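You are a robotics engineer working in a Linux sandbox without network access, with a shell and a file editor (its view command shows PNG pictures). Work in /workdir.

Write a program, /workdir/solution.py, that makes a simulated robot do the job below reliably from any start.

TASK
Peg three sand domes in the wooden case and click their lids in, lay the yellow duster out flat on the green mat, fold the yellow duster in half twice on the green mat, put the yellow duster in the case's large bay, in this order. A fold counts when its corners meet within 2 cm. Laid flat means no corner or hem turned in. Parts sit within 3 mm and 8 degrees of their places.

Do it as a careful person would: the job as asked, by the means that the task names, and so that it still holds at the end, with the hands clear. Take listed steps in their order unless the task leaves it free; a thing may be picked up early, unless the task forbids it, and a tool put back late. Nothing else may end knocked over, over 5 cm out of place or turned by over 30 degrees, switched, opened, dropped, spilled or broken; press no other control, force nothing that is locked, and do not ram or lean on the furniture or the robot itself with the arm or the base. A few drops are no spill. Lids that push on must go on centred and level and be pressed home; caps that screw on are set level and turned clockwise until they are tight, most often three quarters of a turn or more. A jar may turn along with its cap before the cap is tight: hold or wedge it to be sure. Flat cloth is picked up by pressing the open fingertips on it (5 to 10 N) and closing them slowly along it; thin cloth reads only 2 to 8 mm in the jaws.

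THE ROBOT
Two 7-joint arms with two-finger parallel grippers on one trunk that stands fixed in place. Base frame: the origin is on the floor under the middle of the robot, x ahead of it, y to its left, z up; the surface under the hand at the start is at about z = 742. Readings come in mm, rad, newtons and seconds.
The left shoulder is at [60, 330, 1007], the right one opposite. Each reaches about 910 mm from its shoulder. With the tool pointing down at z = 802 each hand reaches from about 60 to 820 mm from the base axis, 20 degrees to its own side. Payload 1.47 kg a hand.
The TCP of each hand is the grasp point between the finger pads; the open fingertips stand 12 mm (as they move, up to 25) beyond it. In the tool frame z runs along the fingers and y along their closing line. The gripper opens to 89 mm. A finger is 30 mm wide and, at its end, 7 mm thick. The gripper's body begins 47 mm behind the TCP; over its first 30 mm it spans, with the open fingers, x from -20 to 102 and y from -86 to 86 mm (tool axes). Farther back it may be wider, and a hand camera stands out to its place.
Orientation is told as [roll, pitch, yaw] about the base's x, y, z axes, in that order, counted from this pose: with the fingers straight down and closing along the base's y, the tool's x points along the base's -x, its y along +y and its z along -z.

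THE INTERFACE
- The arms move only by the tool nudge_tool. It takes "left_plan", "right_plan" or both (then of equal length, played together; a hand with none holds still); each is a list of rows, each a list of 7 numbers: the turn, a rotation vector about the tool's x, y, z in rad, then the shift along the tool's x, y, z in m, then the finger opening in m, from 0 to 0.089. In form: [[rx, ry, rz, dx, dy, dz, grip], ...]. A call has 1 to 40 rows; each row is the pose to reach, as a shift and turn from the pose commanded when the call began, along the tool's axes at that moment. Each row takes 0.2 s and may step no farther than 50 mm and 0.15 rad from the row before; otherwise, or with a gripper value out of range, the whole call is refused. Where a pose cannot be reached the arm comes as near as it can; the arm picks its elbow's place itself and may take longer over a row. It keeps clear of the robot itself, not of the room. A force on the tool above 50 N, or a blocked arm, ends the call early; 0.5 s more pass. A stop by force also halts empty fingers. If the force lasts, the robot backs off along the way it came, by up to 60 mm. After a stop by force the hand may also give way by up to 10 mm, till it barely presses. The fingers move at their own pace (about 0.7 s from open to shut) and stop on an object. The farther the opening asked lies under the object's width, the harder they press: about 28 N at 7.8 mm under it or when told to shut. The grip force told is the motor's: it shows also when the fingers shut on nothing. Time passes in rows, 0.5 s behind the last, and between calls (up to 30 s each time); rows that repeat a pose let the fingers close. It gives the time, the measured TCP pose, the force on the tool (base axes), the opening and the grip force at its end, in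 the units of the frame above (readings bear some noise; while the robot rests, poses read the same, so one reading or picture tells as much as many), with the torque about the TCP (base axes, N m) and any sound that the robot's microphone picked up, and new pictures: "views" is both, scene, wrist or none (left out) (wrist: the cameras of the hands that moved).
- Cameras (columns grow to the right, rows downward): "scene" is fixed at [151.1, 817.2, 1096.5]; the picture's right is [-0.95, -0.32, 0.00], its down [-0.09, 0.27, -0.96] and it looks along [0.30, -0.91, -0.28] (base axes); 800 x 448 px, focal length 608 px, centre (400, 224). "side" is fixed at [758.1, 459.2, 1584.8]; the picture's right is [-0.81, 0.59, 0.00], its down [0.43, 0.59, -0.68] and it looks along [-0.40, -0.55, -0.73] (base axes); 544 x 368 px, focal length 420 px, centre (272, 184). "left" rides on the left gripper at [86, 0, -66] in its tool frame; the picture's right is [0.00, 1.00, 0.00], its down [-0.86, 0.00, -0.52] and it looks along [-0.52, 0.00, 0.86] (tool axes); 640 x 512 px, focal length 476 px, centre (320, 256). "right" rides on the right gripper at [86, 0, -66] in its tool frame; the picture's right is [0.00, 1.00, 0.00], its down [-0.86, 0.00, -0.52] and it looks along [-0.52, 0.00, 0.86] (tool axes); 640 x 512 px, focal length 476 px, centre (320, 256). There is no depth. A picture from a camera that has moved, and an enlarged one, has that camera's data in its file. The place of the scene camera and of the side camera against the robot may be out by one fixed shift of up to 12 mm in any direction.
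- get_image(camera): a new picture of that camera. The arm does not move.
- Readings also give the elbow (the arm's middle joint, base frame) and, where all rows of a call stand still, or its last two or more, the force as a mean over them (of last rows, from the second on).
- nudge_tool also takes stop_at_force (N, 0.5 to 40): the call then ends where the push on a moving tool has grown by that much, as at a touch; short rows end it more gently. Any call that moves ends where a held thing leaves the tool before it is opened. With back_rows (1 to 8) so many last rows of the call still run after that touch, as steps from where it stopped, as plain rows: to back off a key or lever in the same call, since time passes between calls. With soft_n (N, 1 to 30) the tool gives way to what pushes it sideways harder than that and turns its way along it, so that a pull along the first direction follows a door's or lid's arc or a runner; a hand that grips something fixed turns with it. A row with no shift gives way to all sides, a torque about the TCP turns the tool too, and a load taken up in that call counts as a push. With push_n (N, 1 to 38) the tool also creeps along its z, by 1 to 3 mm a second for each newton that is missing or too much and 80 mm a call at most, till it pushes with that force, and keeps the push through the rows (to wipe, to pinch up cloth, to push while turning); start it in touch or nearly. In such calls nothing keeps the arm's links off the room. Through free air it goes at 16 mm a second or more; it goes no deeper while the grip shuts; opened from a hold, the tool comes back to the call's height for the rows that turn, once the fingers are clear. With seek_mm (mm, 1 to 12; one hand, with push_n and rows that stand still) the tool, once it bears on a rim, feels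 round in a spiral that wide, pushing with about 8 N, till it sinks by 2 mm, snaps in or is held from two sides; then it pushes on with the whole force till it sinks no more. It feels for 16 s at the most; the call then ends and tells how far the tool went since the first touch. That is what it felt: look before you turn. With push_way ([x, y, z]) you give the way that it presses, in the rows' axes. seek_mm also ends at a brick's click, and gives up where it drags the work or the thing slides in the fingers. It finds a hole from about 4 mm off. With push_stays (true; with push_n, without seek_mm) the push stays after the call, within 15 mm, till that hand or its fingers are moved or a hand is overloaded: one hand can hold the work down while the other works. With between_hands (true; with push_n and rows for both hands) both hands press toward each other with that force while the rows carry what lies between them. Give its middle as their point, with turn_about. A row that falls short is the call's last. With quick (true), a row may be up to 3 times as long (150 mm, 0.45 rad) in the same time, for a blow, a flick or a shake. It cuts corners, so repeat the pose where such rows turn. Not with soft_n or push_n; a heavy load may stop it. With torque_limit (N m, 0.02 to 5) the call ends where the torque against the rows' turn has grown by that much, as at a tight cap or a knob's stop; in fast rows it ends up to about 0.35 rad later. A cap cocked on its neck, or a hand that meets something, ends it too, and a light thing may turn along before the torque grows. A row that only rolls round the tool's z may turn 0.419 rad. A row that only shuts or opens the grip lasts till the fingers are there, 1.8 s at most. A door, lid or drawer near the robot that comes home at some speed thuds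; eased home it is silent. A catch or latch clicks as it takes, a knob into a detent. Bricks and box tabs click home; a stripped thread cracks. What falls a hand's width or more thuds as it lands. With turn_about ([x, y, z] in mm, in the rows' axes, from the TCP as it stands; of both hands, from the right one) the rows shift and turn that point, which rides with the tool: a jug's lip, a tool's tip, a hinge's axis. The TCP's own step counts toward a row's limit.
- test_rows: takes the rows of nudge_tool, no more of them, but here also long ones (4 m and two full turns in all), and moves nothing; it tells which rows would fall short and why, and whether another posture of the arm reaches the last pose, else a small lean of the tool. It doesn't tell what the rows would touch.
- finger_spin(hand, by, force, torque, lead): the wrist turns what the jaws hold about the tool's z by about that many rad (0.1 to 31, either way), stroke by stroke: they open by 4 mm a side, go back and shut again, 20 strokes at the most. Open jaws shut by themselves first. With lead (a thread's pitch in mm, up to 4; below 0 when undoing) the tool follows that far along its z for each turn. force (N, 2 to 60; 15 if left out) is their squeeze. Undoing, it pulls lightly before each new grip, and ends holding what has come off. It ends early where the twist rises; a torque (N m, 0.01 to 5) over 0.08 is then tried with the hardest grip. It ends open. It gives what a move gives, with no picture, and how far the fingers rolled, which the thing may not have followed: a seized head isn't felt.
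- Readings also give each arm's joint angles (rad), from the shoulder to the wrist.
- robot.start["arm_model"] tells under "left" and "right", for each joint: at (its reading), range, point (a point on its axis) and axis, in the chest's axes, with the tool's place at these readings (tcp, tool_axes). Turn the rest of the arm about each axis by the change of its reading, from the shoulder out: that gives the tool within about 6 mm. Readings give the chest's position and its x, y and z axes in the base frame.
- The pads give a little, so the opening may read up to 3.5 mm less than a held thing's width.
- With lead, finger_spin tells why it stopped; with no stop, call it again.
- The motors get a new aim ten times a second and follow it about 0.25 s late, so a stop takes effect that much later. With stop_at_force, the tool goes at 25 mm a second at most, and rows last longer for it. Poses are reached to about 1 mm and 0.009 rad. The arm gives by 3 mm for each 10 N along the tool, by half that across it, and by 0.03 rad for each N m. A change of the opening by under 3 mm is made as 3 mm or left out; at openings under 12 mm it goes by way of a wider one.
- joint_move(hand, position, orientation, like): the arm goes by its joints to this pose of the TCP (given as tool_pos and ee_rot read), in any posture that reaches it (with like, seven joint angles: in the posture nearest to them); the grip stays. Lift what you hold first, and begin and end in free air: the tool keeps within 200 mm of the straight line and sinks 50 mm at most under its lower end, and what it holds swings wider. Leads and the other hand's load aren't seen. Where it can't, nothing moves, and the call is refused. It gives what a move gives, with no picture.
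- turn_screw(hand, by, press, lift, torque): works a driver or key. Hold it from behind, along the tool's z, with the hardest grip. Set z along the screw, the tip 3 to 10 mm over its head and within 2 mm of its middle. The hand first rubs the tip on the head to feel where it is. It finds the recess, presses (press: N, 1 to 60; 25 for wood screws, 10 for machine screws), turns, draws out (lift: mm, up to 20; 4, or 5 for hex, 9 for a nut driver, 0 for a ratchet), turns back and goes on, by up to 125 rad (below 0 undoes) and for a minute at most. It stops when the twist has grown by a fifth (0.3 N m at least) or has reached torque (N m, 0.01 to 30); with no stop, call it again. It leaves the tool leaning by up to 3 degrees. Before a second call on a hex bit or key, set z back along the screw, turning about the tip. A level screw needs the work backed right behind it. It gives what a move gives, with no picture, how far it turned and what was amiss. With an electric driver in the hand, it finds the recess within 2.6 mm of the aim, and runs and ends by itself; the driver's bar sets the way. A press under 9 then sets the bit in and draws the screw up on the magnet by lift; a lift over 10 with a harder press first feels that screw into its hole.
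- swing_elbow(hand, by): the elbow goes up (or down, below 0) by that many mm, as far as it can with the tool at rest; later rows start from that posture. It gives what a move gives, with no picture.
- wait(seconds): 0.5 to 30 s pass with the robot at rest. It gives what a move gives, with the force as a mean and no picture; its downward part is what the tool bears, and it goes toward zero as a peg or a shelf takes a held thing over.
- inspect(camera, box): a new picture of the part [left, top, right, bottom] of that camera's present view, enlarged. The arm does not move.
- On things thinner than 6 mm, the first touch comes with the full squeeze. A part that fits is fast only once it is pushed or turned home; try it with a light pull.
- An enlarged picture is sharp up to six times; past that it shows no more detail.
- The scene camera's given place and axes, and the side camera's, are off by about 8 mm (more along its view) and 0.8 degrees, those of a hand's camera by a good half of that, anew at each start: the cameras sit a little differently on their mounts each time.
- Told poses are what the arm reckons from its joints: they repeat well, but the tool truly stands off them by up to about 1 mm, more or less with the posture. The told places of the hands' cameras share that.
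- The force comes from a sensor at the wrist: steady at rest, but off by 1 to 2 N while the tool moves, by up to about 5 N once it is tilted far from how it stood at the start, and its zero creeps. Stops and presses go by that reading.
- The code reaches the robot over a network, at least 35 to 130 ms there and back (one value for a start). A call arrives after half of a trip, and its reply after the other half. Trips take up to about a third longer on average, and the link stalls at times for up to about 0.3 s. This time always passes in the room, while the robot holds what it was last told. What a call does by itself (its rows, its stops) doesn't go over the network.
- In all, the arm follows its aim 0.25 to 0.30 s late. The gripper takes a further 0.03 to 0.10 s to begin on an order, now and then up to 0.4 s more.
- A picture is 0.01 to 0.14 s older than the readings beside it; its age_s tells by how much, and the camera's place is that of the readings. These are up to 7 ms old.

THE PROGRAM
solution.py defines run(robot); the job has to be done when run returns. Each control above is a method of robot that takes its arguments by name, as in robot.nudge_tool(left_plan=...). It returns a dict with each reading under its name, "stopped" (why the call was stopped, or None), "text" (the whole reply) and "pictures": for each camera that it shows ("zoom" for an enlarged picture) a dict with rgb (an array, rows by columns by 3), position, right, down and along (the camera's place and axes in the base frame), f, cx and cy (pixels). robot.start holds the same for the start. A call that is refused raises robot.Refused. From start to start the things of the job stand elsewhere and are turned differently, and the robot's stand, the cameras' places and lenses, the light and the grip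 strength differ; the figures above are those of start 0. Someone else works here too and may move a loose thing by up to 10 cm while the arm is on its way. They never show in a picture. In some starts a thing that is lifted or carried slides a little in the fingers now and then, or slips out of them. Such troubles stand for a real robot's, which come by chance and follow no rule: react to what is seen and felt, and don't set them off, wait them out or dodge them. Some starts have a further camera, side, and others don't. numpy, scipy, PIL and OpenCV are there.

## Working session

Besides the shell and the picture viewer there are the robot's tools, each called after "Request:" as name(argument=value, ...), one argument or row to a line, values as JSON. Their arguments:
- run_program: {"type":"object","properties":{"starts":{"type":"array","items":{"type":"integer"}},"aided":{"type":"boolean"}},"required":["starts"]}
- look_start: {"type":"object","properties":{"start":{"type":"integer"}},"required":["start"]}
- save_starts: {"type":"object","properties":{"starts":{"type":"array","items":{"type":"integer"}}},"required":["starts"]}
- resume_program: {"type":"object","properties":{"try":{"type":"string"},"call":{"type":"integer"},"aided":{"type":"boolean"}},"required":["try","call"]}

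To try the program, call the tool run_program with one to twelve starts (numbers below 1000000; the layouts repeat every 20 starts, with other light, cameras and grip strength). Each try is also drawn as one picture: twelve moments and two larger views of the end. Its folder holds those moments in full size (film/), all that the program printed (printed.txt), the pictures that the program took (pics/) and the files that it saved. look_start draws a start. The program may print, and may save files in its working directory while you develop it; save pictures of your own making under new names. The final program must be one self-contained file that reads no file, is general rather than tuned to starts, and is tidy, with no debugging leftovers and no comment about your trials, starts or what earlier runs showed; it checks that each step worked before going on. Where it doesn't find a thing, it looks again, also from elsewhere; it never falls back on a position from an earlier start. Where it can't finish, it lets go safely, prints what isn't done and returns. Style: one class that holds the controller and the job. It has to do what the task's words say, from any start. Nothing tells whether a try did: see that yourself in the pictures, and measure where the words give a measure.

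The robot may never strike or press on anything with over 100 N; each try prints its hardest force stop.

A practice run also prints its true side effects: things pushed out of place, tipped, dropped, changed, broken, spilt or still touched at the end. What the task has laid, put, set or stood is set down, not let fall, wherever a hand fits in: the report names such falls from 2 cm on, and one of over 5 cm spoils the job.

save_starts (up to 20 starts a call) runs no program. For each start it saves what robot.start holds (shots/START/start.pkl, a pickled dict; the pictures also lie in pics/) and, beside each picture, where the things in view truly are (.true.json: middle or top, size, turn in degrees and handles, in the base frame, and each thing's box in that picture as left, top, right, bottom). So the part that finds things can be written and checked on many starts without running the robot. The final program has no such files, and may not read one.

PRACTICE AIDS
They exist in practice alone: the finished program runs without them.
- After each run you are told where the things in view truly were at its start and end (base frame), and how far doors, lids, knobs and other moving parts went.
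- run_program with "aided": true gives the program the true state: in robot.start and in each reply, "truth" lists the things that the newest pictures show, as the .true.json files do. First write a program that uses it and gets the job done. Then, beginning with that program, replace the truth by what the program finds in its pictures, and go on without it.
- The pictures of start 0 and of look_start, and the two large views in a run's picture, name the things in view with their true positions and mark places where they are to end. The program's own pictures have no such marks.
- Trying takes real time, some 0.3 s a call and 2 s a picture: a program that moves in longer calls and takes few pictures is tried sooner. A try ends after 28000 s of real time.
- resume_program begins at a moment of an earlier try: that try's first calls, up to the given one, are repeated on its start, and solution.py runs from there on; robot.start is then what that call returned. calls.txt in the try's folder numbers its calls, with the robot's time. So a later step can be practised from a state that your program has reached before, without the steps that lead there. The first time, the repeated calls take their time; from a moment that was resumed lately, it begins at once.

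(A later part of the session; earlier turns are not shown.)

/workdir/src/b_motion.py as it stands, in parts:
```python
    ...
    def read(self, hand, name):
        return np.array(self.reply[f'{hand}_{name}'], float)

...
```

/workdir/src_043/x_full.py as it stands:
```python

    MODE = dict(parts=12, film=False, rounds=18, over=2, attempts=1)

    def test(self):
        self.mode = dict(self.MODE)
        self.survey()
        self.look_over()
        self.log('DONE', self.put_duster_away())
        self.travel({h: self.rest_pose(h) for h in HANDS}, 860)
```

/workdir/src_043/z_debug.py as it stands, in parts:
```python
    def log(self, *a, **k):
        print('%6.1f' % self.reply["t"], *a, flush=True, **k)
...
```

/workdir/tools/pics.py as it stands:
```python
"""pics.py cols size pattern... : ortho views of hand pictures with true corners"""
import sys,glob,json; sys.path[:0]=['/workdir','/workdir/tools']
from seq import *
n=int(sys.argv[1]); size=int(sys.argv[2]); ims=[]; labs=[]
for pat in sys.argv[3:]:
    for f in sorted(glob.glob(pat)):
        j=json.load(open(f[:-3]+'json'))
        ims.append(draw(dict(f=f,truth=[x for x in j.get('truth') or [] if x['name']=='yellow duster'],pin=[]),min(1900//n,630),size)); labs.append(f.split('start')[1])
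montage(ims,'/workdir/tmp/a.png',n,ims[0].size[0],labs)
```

```bash
cd /workdir; python3 tools/pics.py 4 420 'runs/044_start*/p*_fold1_right.png'
```

```text
(no output)
```

View /workdir/tmp/a.png

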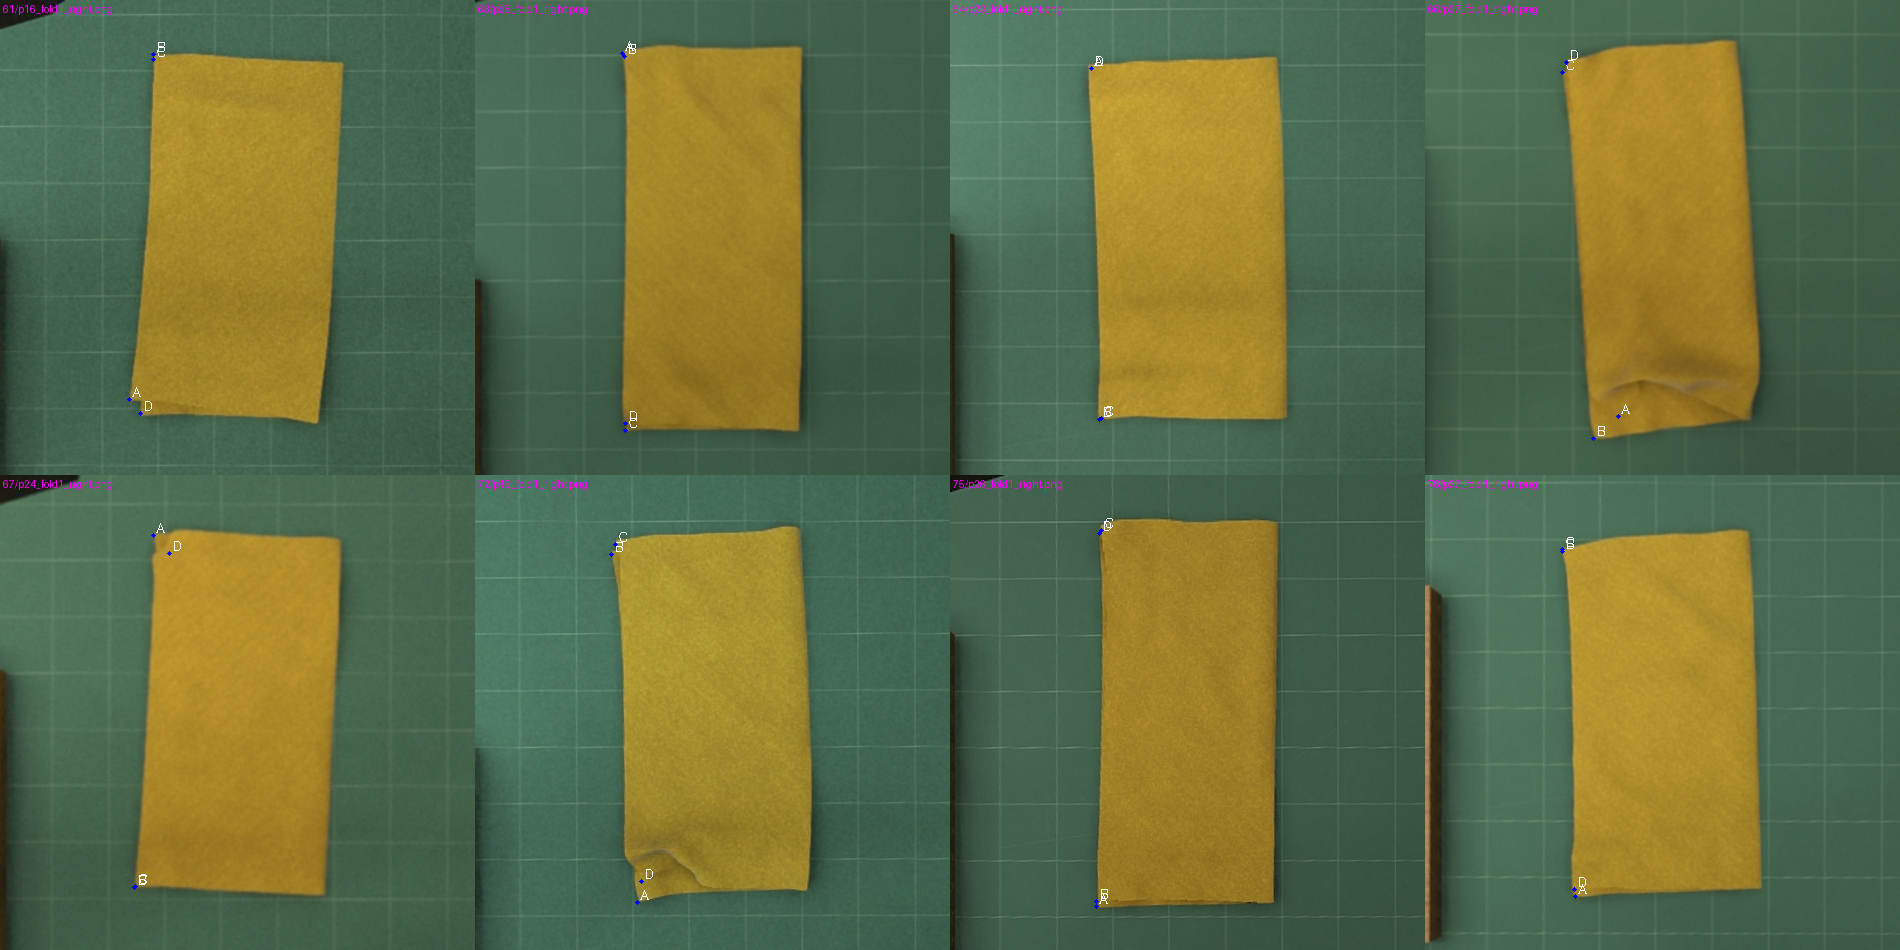

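```bash
cd /workdir; cat > tools/f1.py <<'E'
import re,glob,sys,numpy as np
for d in sorted(glob.glob('runs/%s*'%sys.argv[1])):
    L=open(d+'/log.txt').read().split('\n'); flat=False; rows=[]
    for l in L:
        if l.endswith('FLAT'): flat=True
        if not flat: continue
        m=re.search(r'TRUE (look|end|landed|released) (.*)',l)
        if m: rows.append((m[1],np.array(eval(m[2]))))
        m=re.search(r'TRUE corners (\[\[.*\]\])',l)
        if m: rows.append(('fold1',np.array(eval(m[1]))-[0,0,742])); break
    if not any(t=='look' for t,r in rows): continue
    c=[r for t,r in rows if t=='look'][-1]; o=np.argsort(c[:,2]); low=sorted(o[:2],key=lambda i:c[i,0]); top=sorted(o[2:],key=lambda i:c[i,0])
    print(d[-2:],re.search(r"cant': [\d.]+",'\n'.join(L))[0], '      ', ' '.join('%-16s'%t for t,r in rows))
    for a,b,s in zip(top,low,(1,-1)):
        print('      short,back,z/z ',' '.join('%-16s'%('%d,%d,%d/%d'%((r[a,0]-r[b,0])*s,r[b,1]-r[a,1],r[a,2],r[b,2])) for t,r in rows))
E
python3 tools/f1.py 044; grep -h -A12 "TRUE landed" runs/044_start66/log.txt | tail -14 | cut -c1-220
```

```text
61 cant': 0.0        look             end              landed           released         fold1           
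      short,back,z/z  27,44,34/8       34,1,11/8        45,0,1/9         13,-8,1/8        12,-10,1/7      
      short,back,z/z  60,22,37/1       46,-5,11/1       54,-4,2/1        20,-2,2/1        -4,0,3/1        
63 cant': 0.0        look             end              landed           released         fold1           
      short,back,z/z  36,35,34/1       37,6,9/1         42,3,3/1         8,2,10/1         6,0,11/1        
      short,back,z/z  49,29,26/6       46,7,2/6         53,6,2/6         -3,-1,6/5        -3,-2,6/5       
64 cant': 0.0        look             end              landed           released         fold1           
      short,back,z/z  38,31,35/1       38,2,11/1        46,2,3/1         3,3,5/1          1,2,5/1         
      short,back,z/z  40,31,39/8       35,3,13/9        44,5,7/7         5,5,14/3         0,0,13/3        
66 cant': 0.04        look             end              landed           released         fold1           
      short,back,z/z  50,20,34/1       41,7,8/1         47,4,3/1         23,12,5/1        19,22,4/1       
      short,back,z/z  31,27,36/7       39,7,12/7        40,8,5/6         -7,5,12/4        -9,4,9/4        
67 cant': 0.0        look             end              landed           released         fold1           
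      short,back,z/z  34,45,34/1       46,3,7/1         48,1,2/1         4,0,3/1          1,1,3/1         
      short,back,z/z  67,38,44/8       55,7,17/8        61,12,3/9        18,14,3/5        16,14,3/5       
72 cant': 0.0        look             end              landed           released         fold1           
      short,back,z/z  54,22,34/1       43,-2,9/1        47,-2,3/1        28,-2,4/1        19,3,6/1        
      short,back,z/z  28,36,34/5       38,2,12/5        41,5,4/5         -2,2,7/6         -9,3,7/5        
75 cant': 0.04        look             end              landed           released         fold1           
      short,back,z/z  39,34,35/5       40,1,10/5        46,1,2/5         8,-2,3/3         5,0,3/1         
      short,back,z/z  49,26,35/9       49,-1,10/9       58,-4,2/9        12,4,16/9        -3,2,10/10      
78 cant': 0.04        look             end              landed           released         fold1           
      short,back,z/z  52,34,34/1       40,3,8/1         46,2,2/1         -1,3,4/1         6,-1,3/1        
      short,back,z/z  24,33,39/1       36,0,13/1        42,3,3/1         2,0,5/1          -2,0,5/1        
--
 537.7   TRUE landed [[403, -272, 3], [356, -268, 1], [680, -260, 6], [640, -268, 5]]
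 542.1 spread l [385.0, -279.9, 768.8] o[-1.56, 0.05, -0.3] F[3.0, 1.8, 4.0] w47.2 ff1.7 | r [662.0, -280.5, 767.7] o[-1.55, -0.05, 0.14] F[-2.2, 0.2, 3.9] w48.5 ff0.2
 543.8   TRUE released [[359, -284, 5], [336, -272, 1], [666, -255, 4], [673, -260, 12]]
 543.8 GAPS released [[-150, -16, 5], [-172, -4, 1], [158, 13, 4], [164, 8, 12]] near [26.0, 26.0, 12.0, 12.0] max 337
 543.8 stance cost 0.12 gap 19 [[-4.7, 0.1, -0.3], [-1.55, -0.1, 0.1]]
 553.5 held l [381.7, -279.1, 771.8] o[-4.7, 0.1, -0.3] F[-0.3, 1.6, 3.0] w0.0 ff20.9 | r [622.5, -280.8, 769.2] o[-1.56, -0.1, 0.1] F[-1.6, -1.3, 8.5] w0.0 ff21.7
 554.9 stroked l [360.4, -279.2, 771.0] o[-4.7, 0.11, -0.3] F[4.5, 0.6, 2.1] w0.0 ff21.3 | r [622.2, -280.6, 769.2] o[-1.56, -0.1, 0.1] F[-2.6, -1.1, 8.9] w0.0 ff21.3
 560.2 held l [423.2, -280.1, 772.6] o[-4.7, 0.1, -0.3] F[-0.5, 2.5, 7.3] w0.0 ff21.0 | r [662.0, -280.5, 770.4] o[-1.55, -0.1, 0.1] F[0.6, -0.1, 2.6] w0.0 ff21.4
 561.6 stroked l [423.7, -280.3, 772.6] o[-4.7, 0.1, -0.3] F[0.3, 1.5, 6.7] w0.0 ff20.9 | r [686.8, -279.4, 769.3] o[-1.56, -0.11, 0.1] F[-2.9, 0.4, 4.1] w0.0 ff21.4
 562.6 short left 6.9 0.005 []
 566.2 PIC p27_fold1_right
 566.2   TRUE corners [[353, -297, 746], [334, -275, 743], [657, -247, 746], [666, -251, 751]] open 0.49 top 775.0 dist [29, 324, 11, 316, 308, 332]
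 566.2 FOLDED fold1 [330. 156.] over [[3.0, 12.0], [-3.0, -4.0]] wavy 10 blunt [4.0, 12.0, 4.0, 8.0] skew 10
```

```bash
cd /workdir; for s in 61 63 64 67 75; do echo $s; grep -E "far (left|right)|TRUE (end|freed|smoothed|patted|rightside|baypat)|FOLDED" runs/044_start$s/log.txt | sed -n '/FOLDED fold1/,$p' | cut -c1-150; done; python3 tools/pics.py 5 300 'runs/044_start6[1347]/p*_fold2_right.png' 'runs/044_start75/p*_fold2_right.png'
```

```text
61
 198.1 FOLDED fold1 [312. 165.] over [[4.0, 5.0], [-0.0, 3.0]] wavy 6 blunt [4.0, 2.0, 2.0, 7.0] skew 3
 232.8 far left [ 706. -202.] [ 698.99879399 -201.2015767 ]
 232.8 far right [ 697. -368.] [ 686.31419965 -367.39536451]
 236.1   TRUE end [[678, -237, 33], [699, -202, 4], [694, -201, 1], [677, -233, 35]]
 240.1   TRUE freed [[679, -203, 32], [699, -202, 4], [694, -201, 1], [682, -202, 37]]
 251.1   TRUE smoothed [[714, -181, 9], [708, -195, 2], [702, -194, 1], [711, -168, 15]]
 262.3   TRUE patted [[715, -180, 9], [708, -195, 3], [703, -194, 1], [709, -168, 14]]
 270.9   TRUE rightside [[715, -180, 9], [708, -195, 3], [703, -194, 1], [709, -168, 14]]
 275.9 FOLDED fold2 [156. 165.] over [[1.0, 2.0], [3.0, 30.0]] wavy 18 blunt [1.0, 2.0, 21.0, 5.0] skew 8
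 297.5 FOLDED slid [156. 165.] over [[-1.0, 5.0], [4.0, 31.0]] wavy 15 blunt [1.0, 1.0, 17.0, 7.0] skew 6
63
 418.4 FOLDED fold1 [330. 156.] over [[6.0, 7.0], [-2.0, 2.0]] wavy 3 blunt [3.0, 1.0, 3.0, 3.0] skew 0
 458.4 far left [749. -93.] [743.12447031 -91.77947553]
 458.4 far right [ 748. -248.] [ 741.06922033 -250.65385888]
 462.5   TRUE end [[738, -91, 9], [735, -92, 7], [732, -135, 32], [726, -127, 33]]
 466.8   TRUE freed [[738, -91, 9], [736, -92, 6], [729, -109, 39], [736, -94, 22]]
 478.3   TRUE smoothed [[741, -89, 5], [738, -90, 4], [732, -73, 18], [742, -87, 7]]
 490.5   TRUE patted [[742, -89, 5], [739, -89, 3], [730, -72, 18], [742, -86, 7]]
 499.6   TRUE rightside [[746, -92, 5], [743, -93, 3], [747, -88, 19], [746, -90, 10]]
 503.0 FOLDED fold2 [165. 156.] over [[6.0, 2.0], [4.0, 6.0]] wavy 5 blunt [3.0, 4.0, 7.0, 1.0] skew 1
 524.9 FOLDED slid [165. 156.] over [[7.0, 1.0], [5.0, 7.0]] wavy 5 blunt [1.0, 3.0, 7.0, 1.0] skew 2
 566.4   TRUE end [[504, 205, 29], [492, 208, 21], [502, 213, 58], [501, 206, 43]]
 570.1   TRUE freed [[527, 210, 7], [500, 211, 8], [512, 226, 41], [518, 221, 14]]
 585.0   TRUE baypat [[525, 215, 7], [505, 211, 9], [518, 229, 14], [522, 222, 7]]
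 587.4 FOLDED bay [165. 156.] over [[3.0, -6.0], [9.0, 8.0]] wavy 8 blunt [4.0, 2.0, 11.0, 3.0] skew 7
64
 384.1 FOLDED fold1 [312. 165.] over [[8.0, -0.0], [-1.0, 3.0]] wavy 4 blunt [2.0, 4.0, 4.0, 2.0] skew 6
 419.6 far left [ 693. -182.] [ 680.88506238 -183.20684695]
 419.6 far right [ 699. -349.] [ 676.66048899 -350.22644377]
 423.1   TRUE end [[680, -189, 2], [667, -225, 32], [655, -196, 42], [678, -188, 15]]
 427.2   TRUE freed [[682, -191, 2], [686, -204, 23], [698, -200, 1], [680, -190, 13]]
 438.4   TRUE smoothed [[682, -191, 1], [691, -195, 14], [703, -202, 1], [682, -190, 10]]
 449.9   TRUE patted [[683, -191, 1], [691, -195, 13], [704, -202, 1], [682, -190, 9]]
 458.6   TRUE rightside [[683, -191, 1], [692, -195, 14], [704, -202, 1], [682, -189, 9]]
 462.6 FOLDED fold2 [156. 165.] over [[3.0, 9.0], [3.0, 3.0]] wavy 8 blunt [2.0, 3.0, 10.0, 4.0] skew 3
 483.9 FOLDED slid [156. 165.] over [[5.0, 14.0], [2.0, 6.0]] wavy 9 blunt [3.0, 6.0, 11.0, 3.0] skew 2
 524.3   TRUE end [[429, 118, 7], [492, 104, 48], [502, 104, 27], [494, 97, 30]]
 527.8   TRUE freed [[429, 117, 7], [504, 127, 18], [505, 127, 7], [503, 87, 8]]
 544.1   TRUE baypat [[429, 117, 7], [509, 132, 13], [520, 128, 7], [503, 85, 8]]
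 546.4 FOLDED bay [156. 165.] over [[21.0, 50.0], [-4.0, 7.0]] wavy 6 blunt [6.0, 0.0, 5.0, 7.0] skew 10
67
 389.0 FOLDED fold1 [312. 165.] over [[2.0, 3.0], [-2.0, 0.0]] wavy 4 blunt [2.0, 3.0, 4.0, 0.0] skew 0
 427.8 far left [ 720. -147.] [ 713.84201587 -145.08574238]
 427.8 far right [ 711. -313.] [ 704.48342653 -312.29714842]
 431.4   TRUE end [[711, -146, 5], [699, -194, 36], [693, -177, 45], [694, -160, 2]]
 435.5   TRUE freed [[711, -146, 5], [714, -167, 27], [718, -160, 9], [695, -160, 3]]
 446.6   TRUE smoothed [[711, -146, 4], [719, -157, 18], [718, -160, 6], [695, -160, 3]]
 459.4   TRUE patted [[711, -146, 4], [718, -157, 17], [718, -160, 6], [695, -160, 3]]
 469.5   TRUE rightside [[711, -146, 4], [718, -157, 17], [718, -160, 6], [695, -160, 3]]
 472.6 FOLDED fold2 [156. 165.] over [[0.0, -0.0], [6.0, 1.0]] wavy 5 blunt [3.0, 3.0, 6.0, 5.0] skew 0
 494.8 FOLDED slid [156. 165.] over [[3.0, -1.0], [4.0, 4.0]] wavy 5 blunt [3.0, 7.0, 4.0, 3.0] skew 5
 546.3   TRUE end [[540, 155, 42], [544, 159, 42], [540, 160, 45], [528, 140, 35]]
 550.0   TRUE freed [[568, 157, 16], [551, 174, 28], [553, 170, 18], [547, 150, 10]]
 564.5   TRUE baypat [[569, 159, 14], [557, 175, 16], [559, 171, 10], [552, 152, 8]]
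 566.9 FOLDED bay [156. 165.] over [[0.0, 2.0], [3.0, 5.0]] wavy 10 blunt [4.0, 0.0, 9.0, 3.0] skew 5
75
 536.8 FOLDED fold1 [330. 156.] over [[7.0, 12.0], [-3.0, -0.0]] wavy 4 blunt [2.0, 3.0, 4.0, 2.0] skew 6
 575.0 far left [794. -46.] None
 575.0 far right [ 793. -202.] [ 785.25716348 -201.84634176]
 578.4   TRUE end [[773, -89, 30], [773, -90, 30], [777, -48, 12], [775, -47, 12]]
 582.5   TRUE freed [[783, -53, 18], [783, -46, 21], [780, -47, 4], [779, -43, 4]]
 593.8   TRUE smoothed [[787, -50, 13], [787, -42, 15], [783, -46, 4], [781, -43, 4]]
 607.2   TRUE patted [[789, -51, 12], [788, -42, 14], [784, -46, 4], [782, -43, 4]]
 616.2   TRUE rightside [[789, -50, 12], [788, -41, 14], [784, -46, 4], [782, -43, 4]]
 619.5 FOLDED fold2 [165. 156.] over [[2.0, 8.0], [3.0, 5.0]] wavy 4 blunt [5.0, 3.0, 2.0, 1.0] skew 5
 642.8 FOLDED slid [165. 156.] over [[3.0, 5.0], [3.0, 6.0]] wavy 2 blunt [1.0, 2.0, 2.0, 2.0] skew 2
 687.6   TRUE end [[650, 257, 51], [655, 261, 41], [652, 252, 25], [580, 183, 7]]
 691.3   TRUE freed [[662, 270, 17], [670, 268, 11], [673, 250, 7], [580, 183, 7]]
 705.9   TRUE baypat [[661, 281, 13], [672, 276, 7], [679, 241, 7], [580, 183, 7]]
 708.1 FOLDED bay [165. 156.] over [[-15.0, 22.0], [5.0, -6.0]] wavy 11 blunt [9.0, 6.0, 1.0, 5.0] skew 1
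```

View /workdir/tmp/a.png

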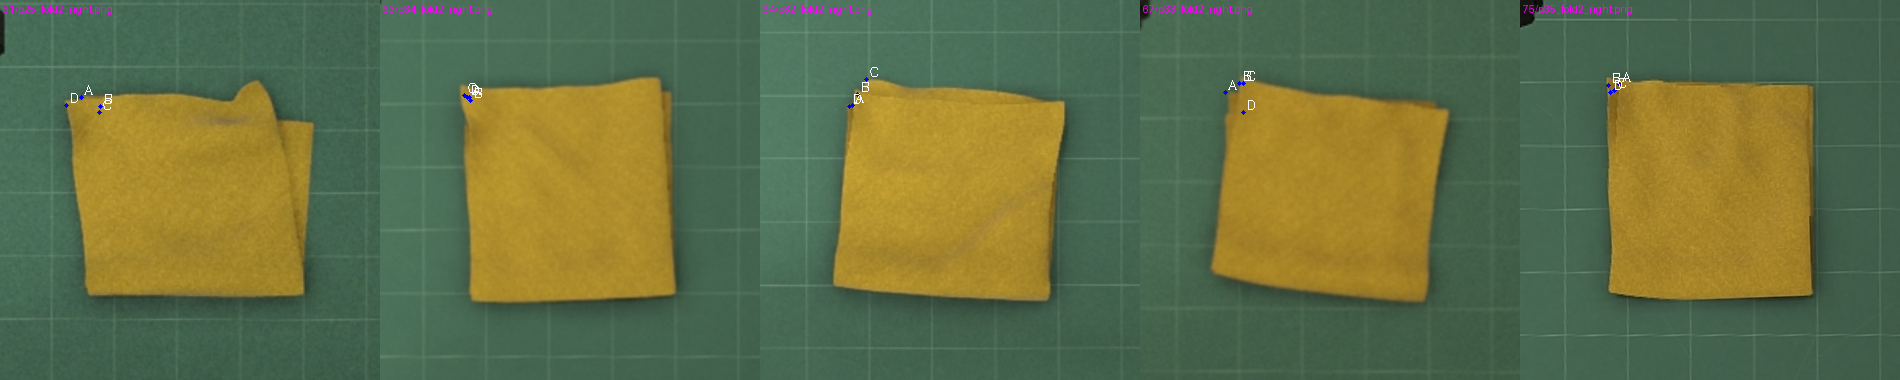

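```bash
cd /workdir; for d in runs/02[6-9]* runs/03* runs/04[012]*; do echo "$d $(grep -oE 'def stow\w*' $d/solution.py | tr '\n' ' ') $(grep -E 'GAPS' $d/log.txt | sed -E 's/.*GAPS (\w+) .* max ([0-9]+)/\1:\2/' | tr '\n' ' ')"; grep -A2 -E 'def stow' $d/solution.py | grep '"""' | cut -c1-200; done | uniq | cut -c1-220
```

```text
runs/026_start33 def stow  fold1:318 fold2:145 bay:189 
        """Hangs the folded duster by its near hems and lays it in the bay from the far wall on."""
runs/027_start33 def stow  
        """Hangs the folded duster by its near hems and lays it in the bay from the far wall on."""
runs/028_start33 def stow  fold1:316 
        """Hangs the folded duster by its near hems and lays it in the bay from the far wall on."""
runs/029_start33 def stow  
        """Hangs the folded duster by its near hems and lays it in the bay from the far wall on."""
runs/030_start33 def stow  
        """Hangs the folded duster by its near hems and lays it in the bay from the far wall on."""
runs/031_start33 def stow  fold1:316 
        """Hangs the folded duster by its near hems and lays it in the bay from the far wall on."""
runs/032_start33 def stow  fold2:41 bay:42 
        """Hangs the folded duster by its near hems and lays it in the bay from the far wall on."""
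runs/033_start33 def stow  
        """Hangs the folded duster by its last crease and lays it in the bay from the near wall on."""
runs/034_start33 def stow  
        """Hangs the folded duster by its last crease and lays it in the bay from the near wall on."""
runs/035_start33 def stow  
        """Hangs the folded duster by the ends of its last crease and lays it in the bay from the far wall on."""
runs/036_start33 def stow  fold1:310 fold2:43 bay:59 
        """Hangs the folded duster by the ends of its last crease and lays it in the bay from the far wall on."""
runs/037_start33 def stow  fold1:312 fold2:161 bay:178 
        """Hangs the folded duster by its four corners and lays it in the bay from the opposite corner on."""
runs/038_start33 def stow  fold2:42 bay:73 
        """Hangs the folded duster by its four corners and lays it in the bay from the opposite corner on."""
runs/039_start33 def stow_by_one def stow  fold2:17 bay:21 
        """Hangs the folded duster by its four corners and lays it in the bay from the opposite corner on."""
        """Hangs the folded duster by its loose corners and lays it in the bay from the divider on."""
runs/040_start33 def stow_by_one def stow  fold2:17 slid:19 bay:17 
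        """Hangs the folded duster by its four corners and lays it in the bay from the opposite corner on."""
        """Hangs the folded duster by its loose corners and lays it in the bay from the divider on."""
runs/041_start25 def stow  
        """Hangs the folded duster by its loose corners and lays it in the bay from the divider on."""
runs/042_start30 def stow  
        """Hangs the folded duster by its loose corners and lays it in the bay from the divider on."""
```

```bash
cd /workdir; wc -l src/*; cat tools/build.sh; cat src/x_full.py src/x_run.py
```

```text
   147 src/a_head.py
    26 src/a_solid.py
     3 src/b_job.py
   285 src/b_motion.py
   116 src/c_fit.py
   133 src/c_vision.py
   192 src/d_0survey.py
   331 src/d_1parts.py
   518 src/e_cloth.py
   318 src/e_fold.py
    22 src/x_cloth.py
    88 src/x_flip.py
    26 src/x_fold.py
    12 src/x_full.py
    52 src/x_grip.py
    18 src/x_parts.py
    47 src/x_pinch.py
    13 src/x_run.py
     8 src/x_scoop.py
     7 src/x_stroke.py
    42 src/x_survey.py
    31 src/x_touch.py
     2 src/y_state.py
    87 src/z_debug.py
  2524 total
#!/bin/bash
# build.sh experiment-file
cd /workdir/src; cat a_head.py a_solid.py b_job.py b_motion.py c_vision.py c_fit.py $(ls d_*.py 2>/dev/null) $(ls e_*.py) z_debug.py y_state.py $1 x_run.py > ../solution.py; python3 -c "import ast;ast.parse(open('/workdir/solution.py').read())"
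grep -oE "^    def \w+" ../solution.py | sort | uniq -d | sed 's/^/DUPLICATE/'

    MODE = dict(parts=12, film=False, rounds=18, over=2, attempts=1, cant=0.04, sweep=14, free=20)

    def test(self):
        self.mode = dict(self.MODE)
        self.survey()
        self.look_over()
        pick = int(abs(self.mounts['left'][0]) * 1000)
        self.mode.update(cant=(0.0, 0.04)[pick % 2], free=(6, 20)[pick // 2 % 2])
        self.log('MODE', self.mode)
        self.log('DONE', self.put_duster_away())
        self.travel({h: self.rest_pose(h) for h in HANDS}, 860)


def run(robot):
    import traceback, io, contextlib
    if 'arm_model' not in robot.start:
        print('no model', list(robot.start)); robot.start['arm_model'] = Job.MODEL
    job = Job(robot)
    with open('log.txt', 'w') as f, contextlib.redirect_stdout(f):
        try:
            job.test()
        except Exception:
            print(traceback.format_exc())
    print('real %.0f' % (time.time() - job.t0))
```

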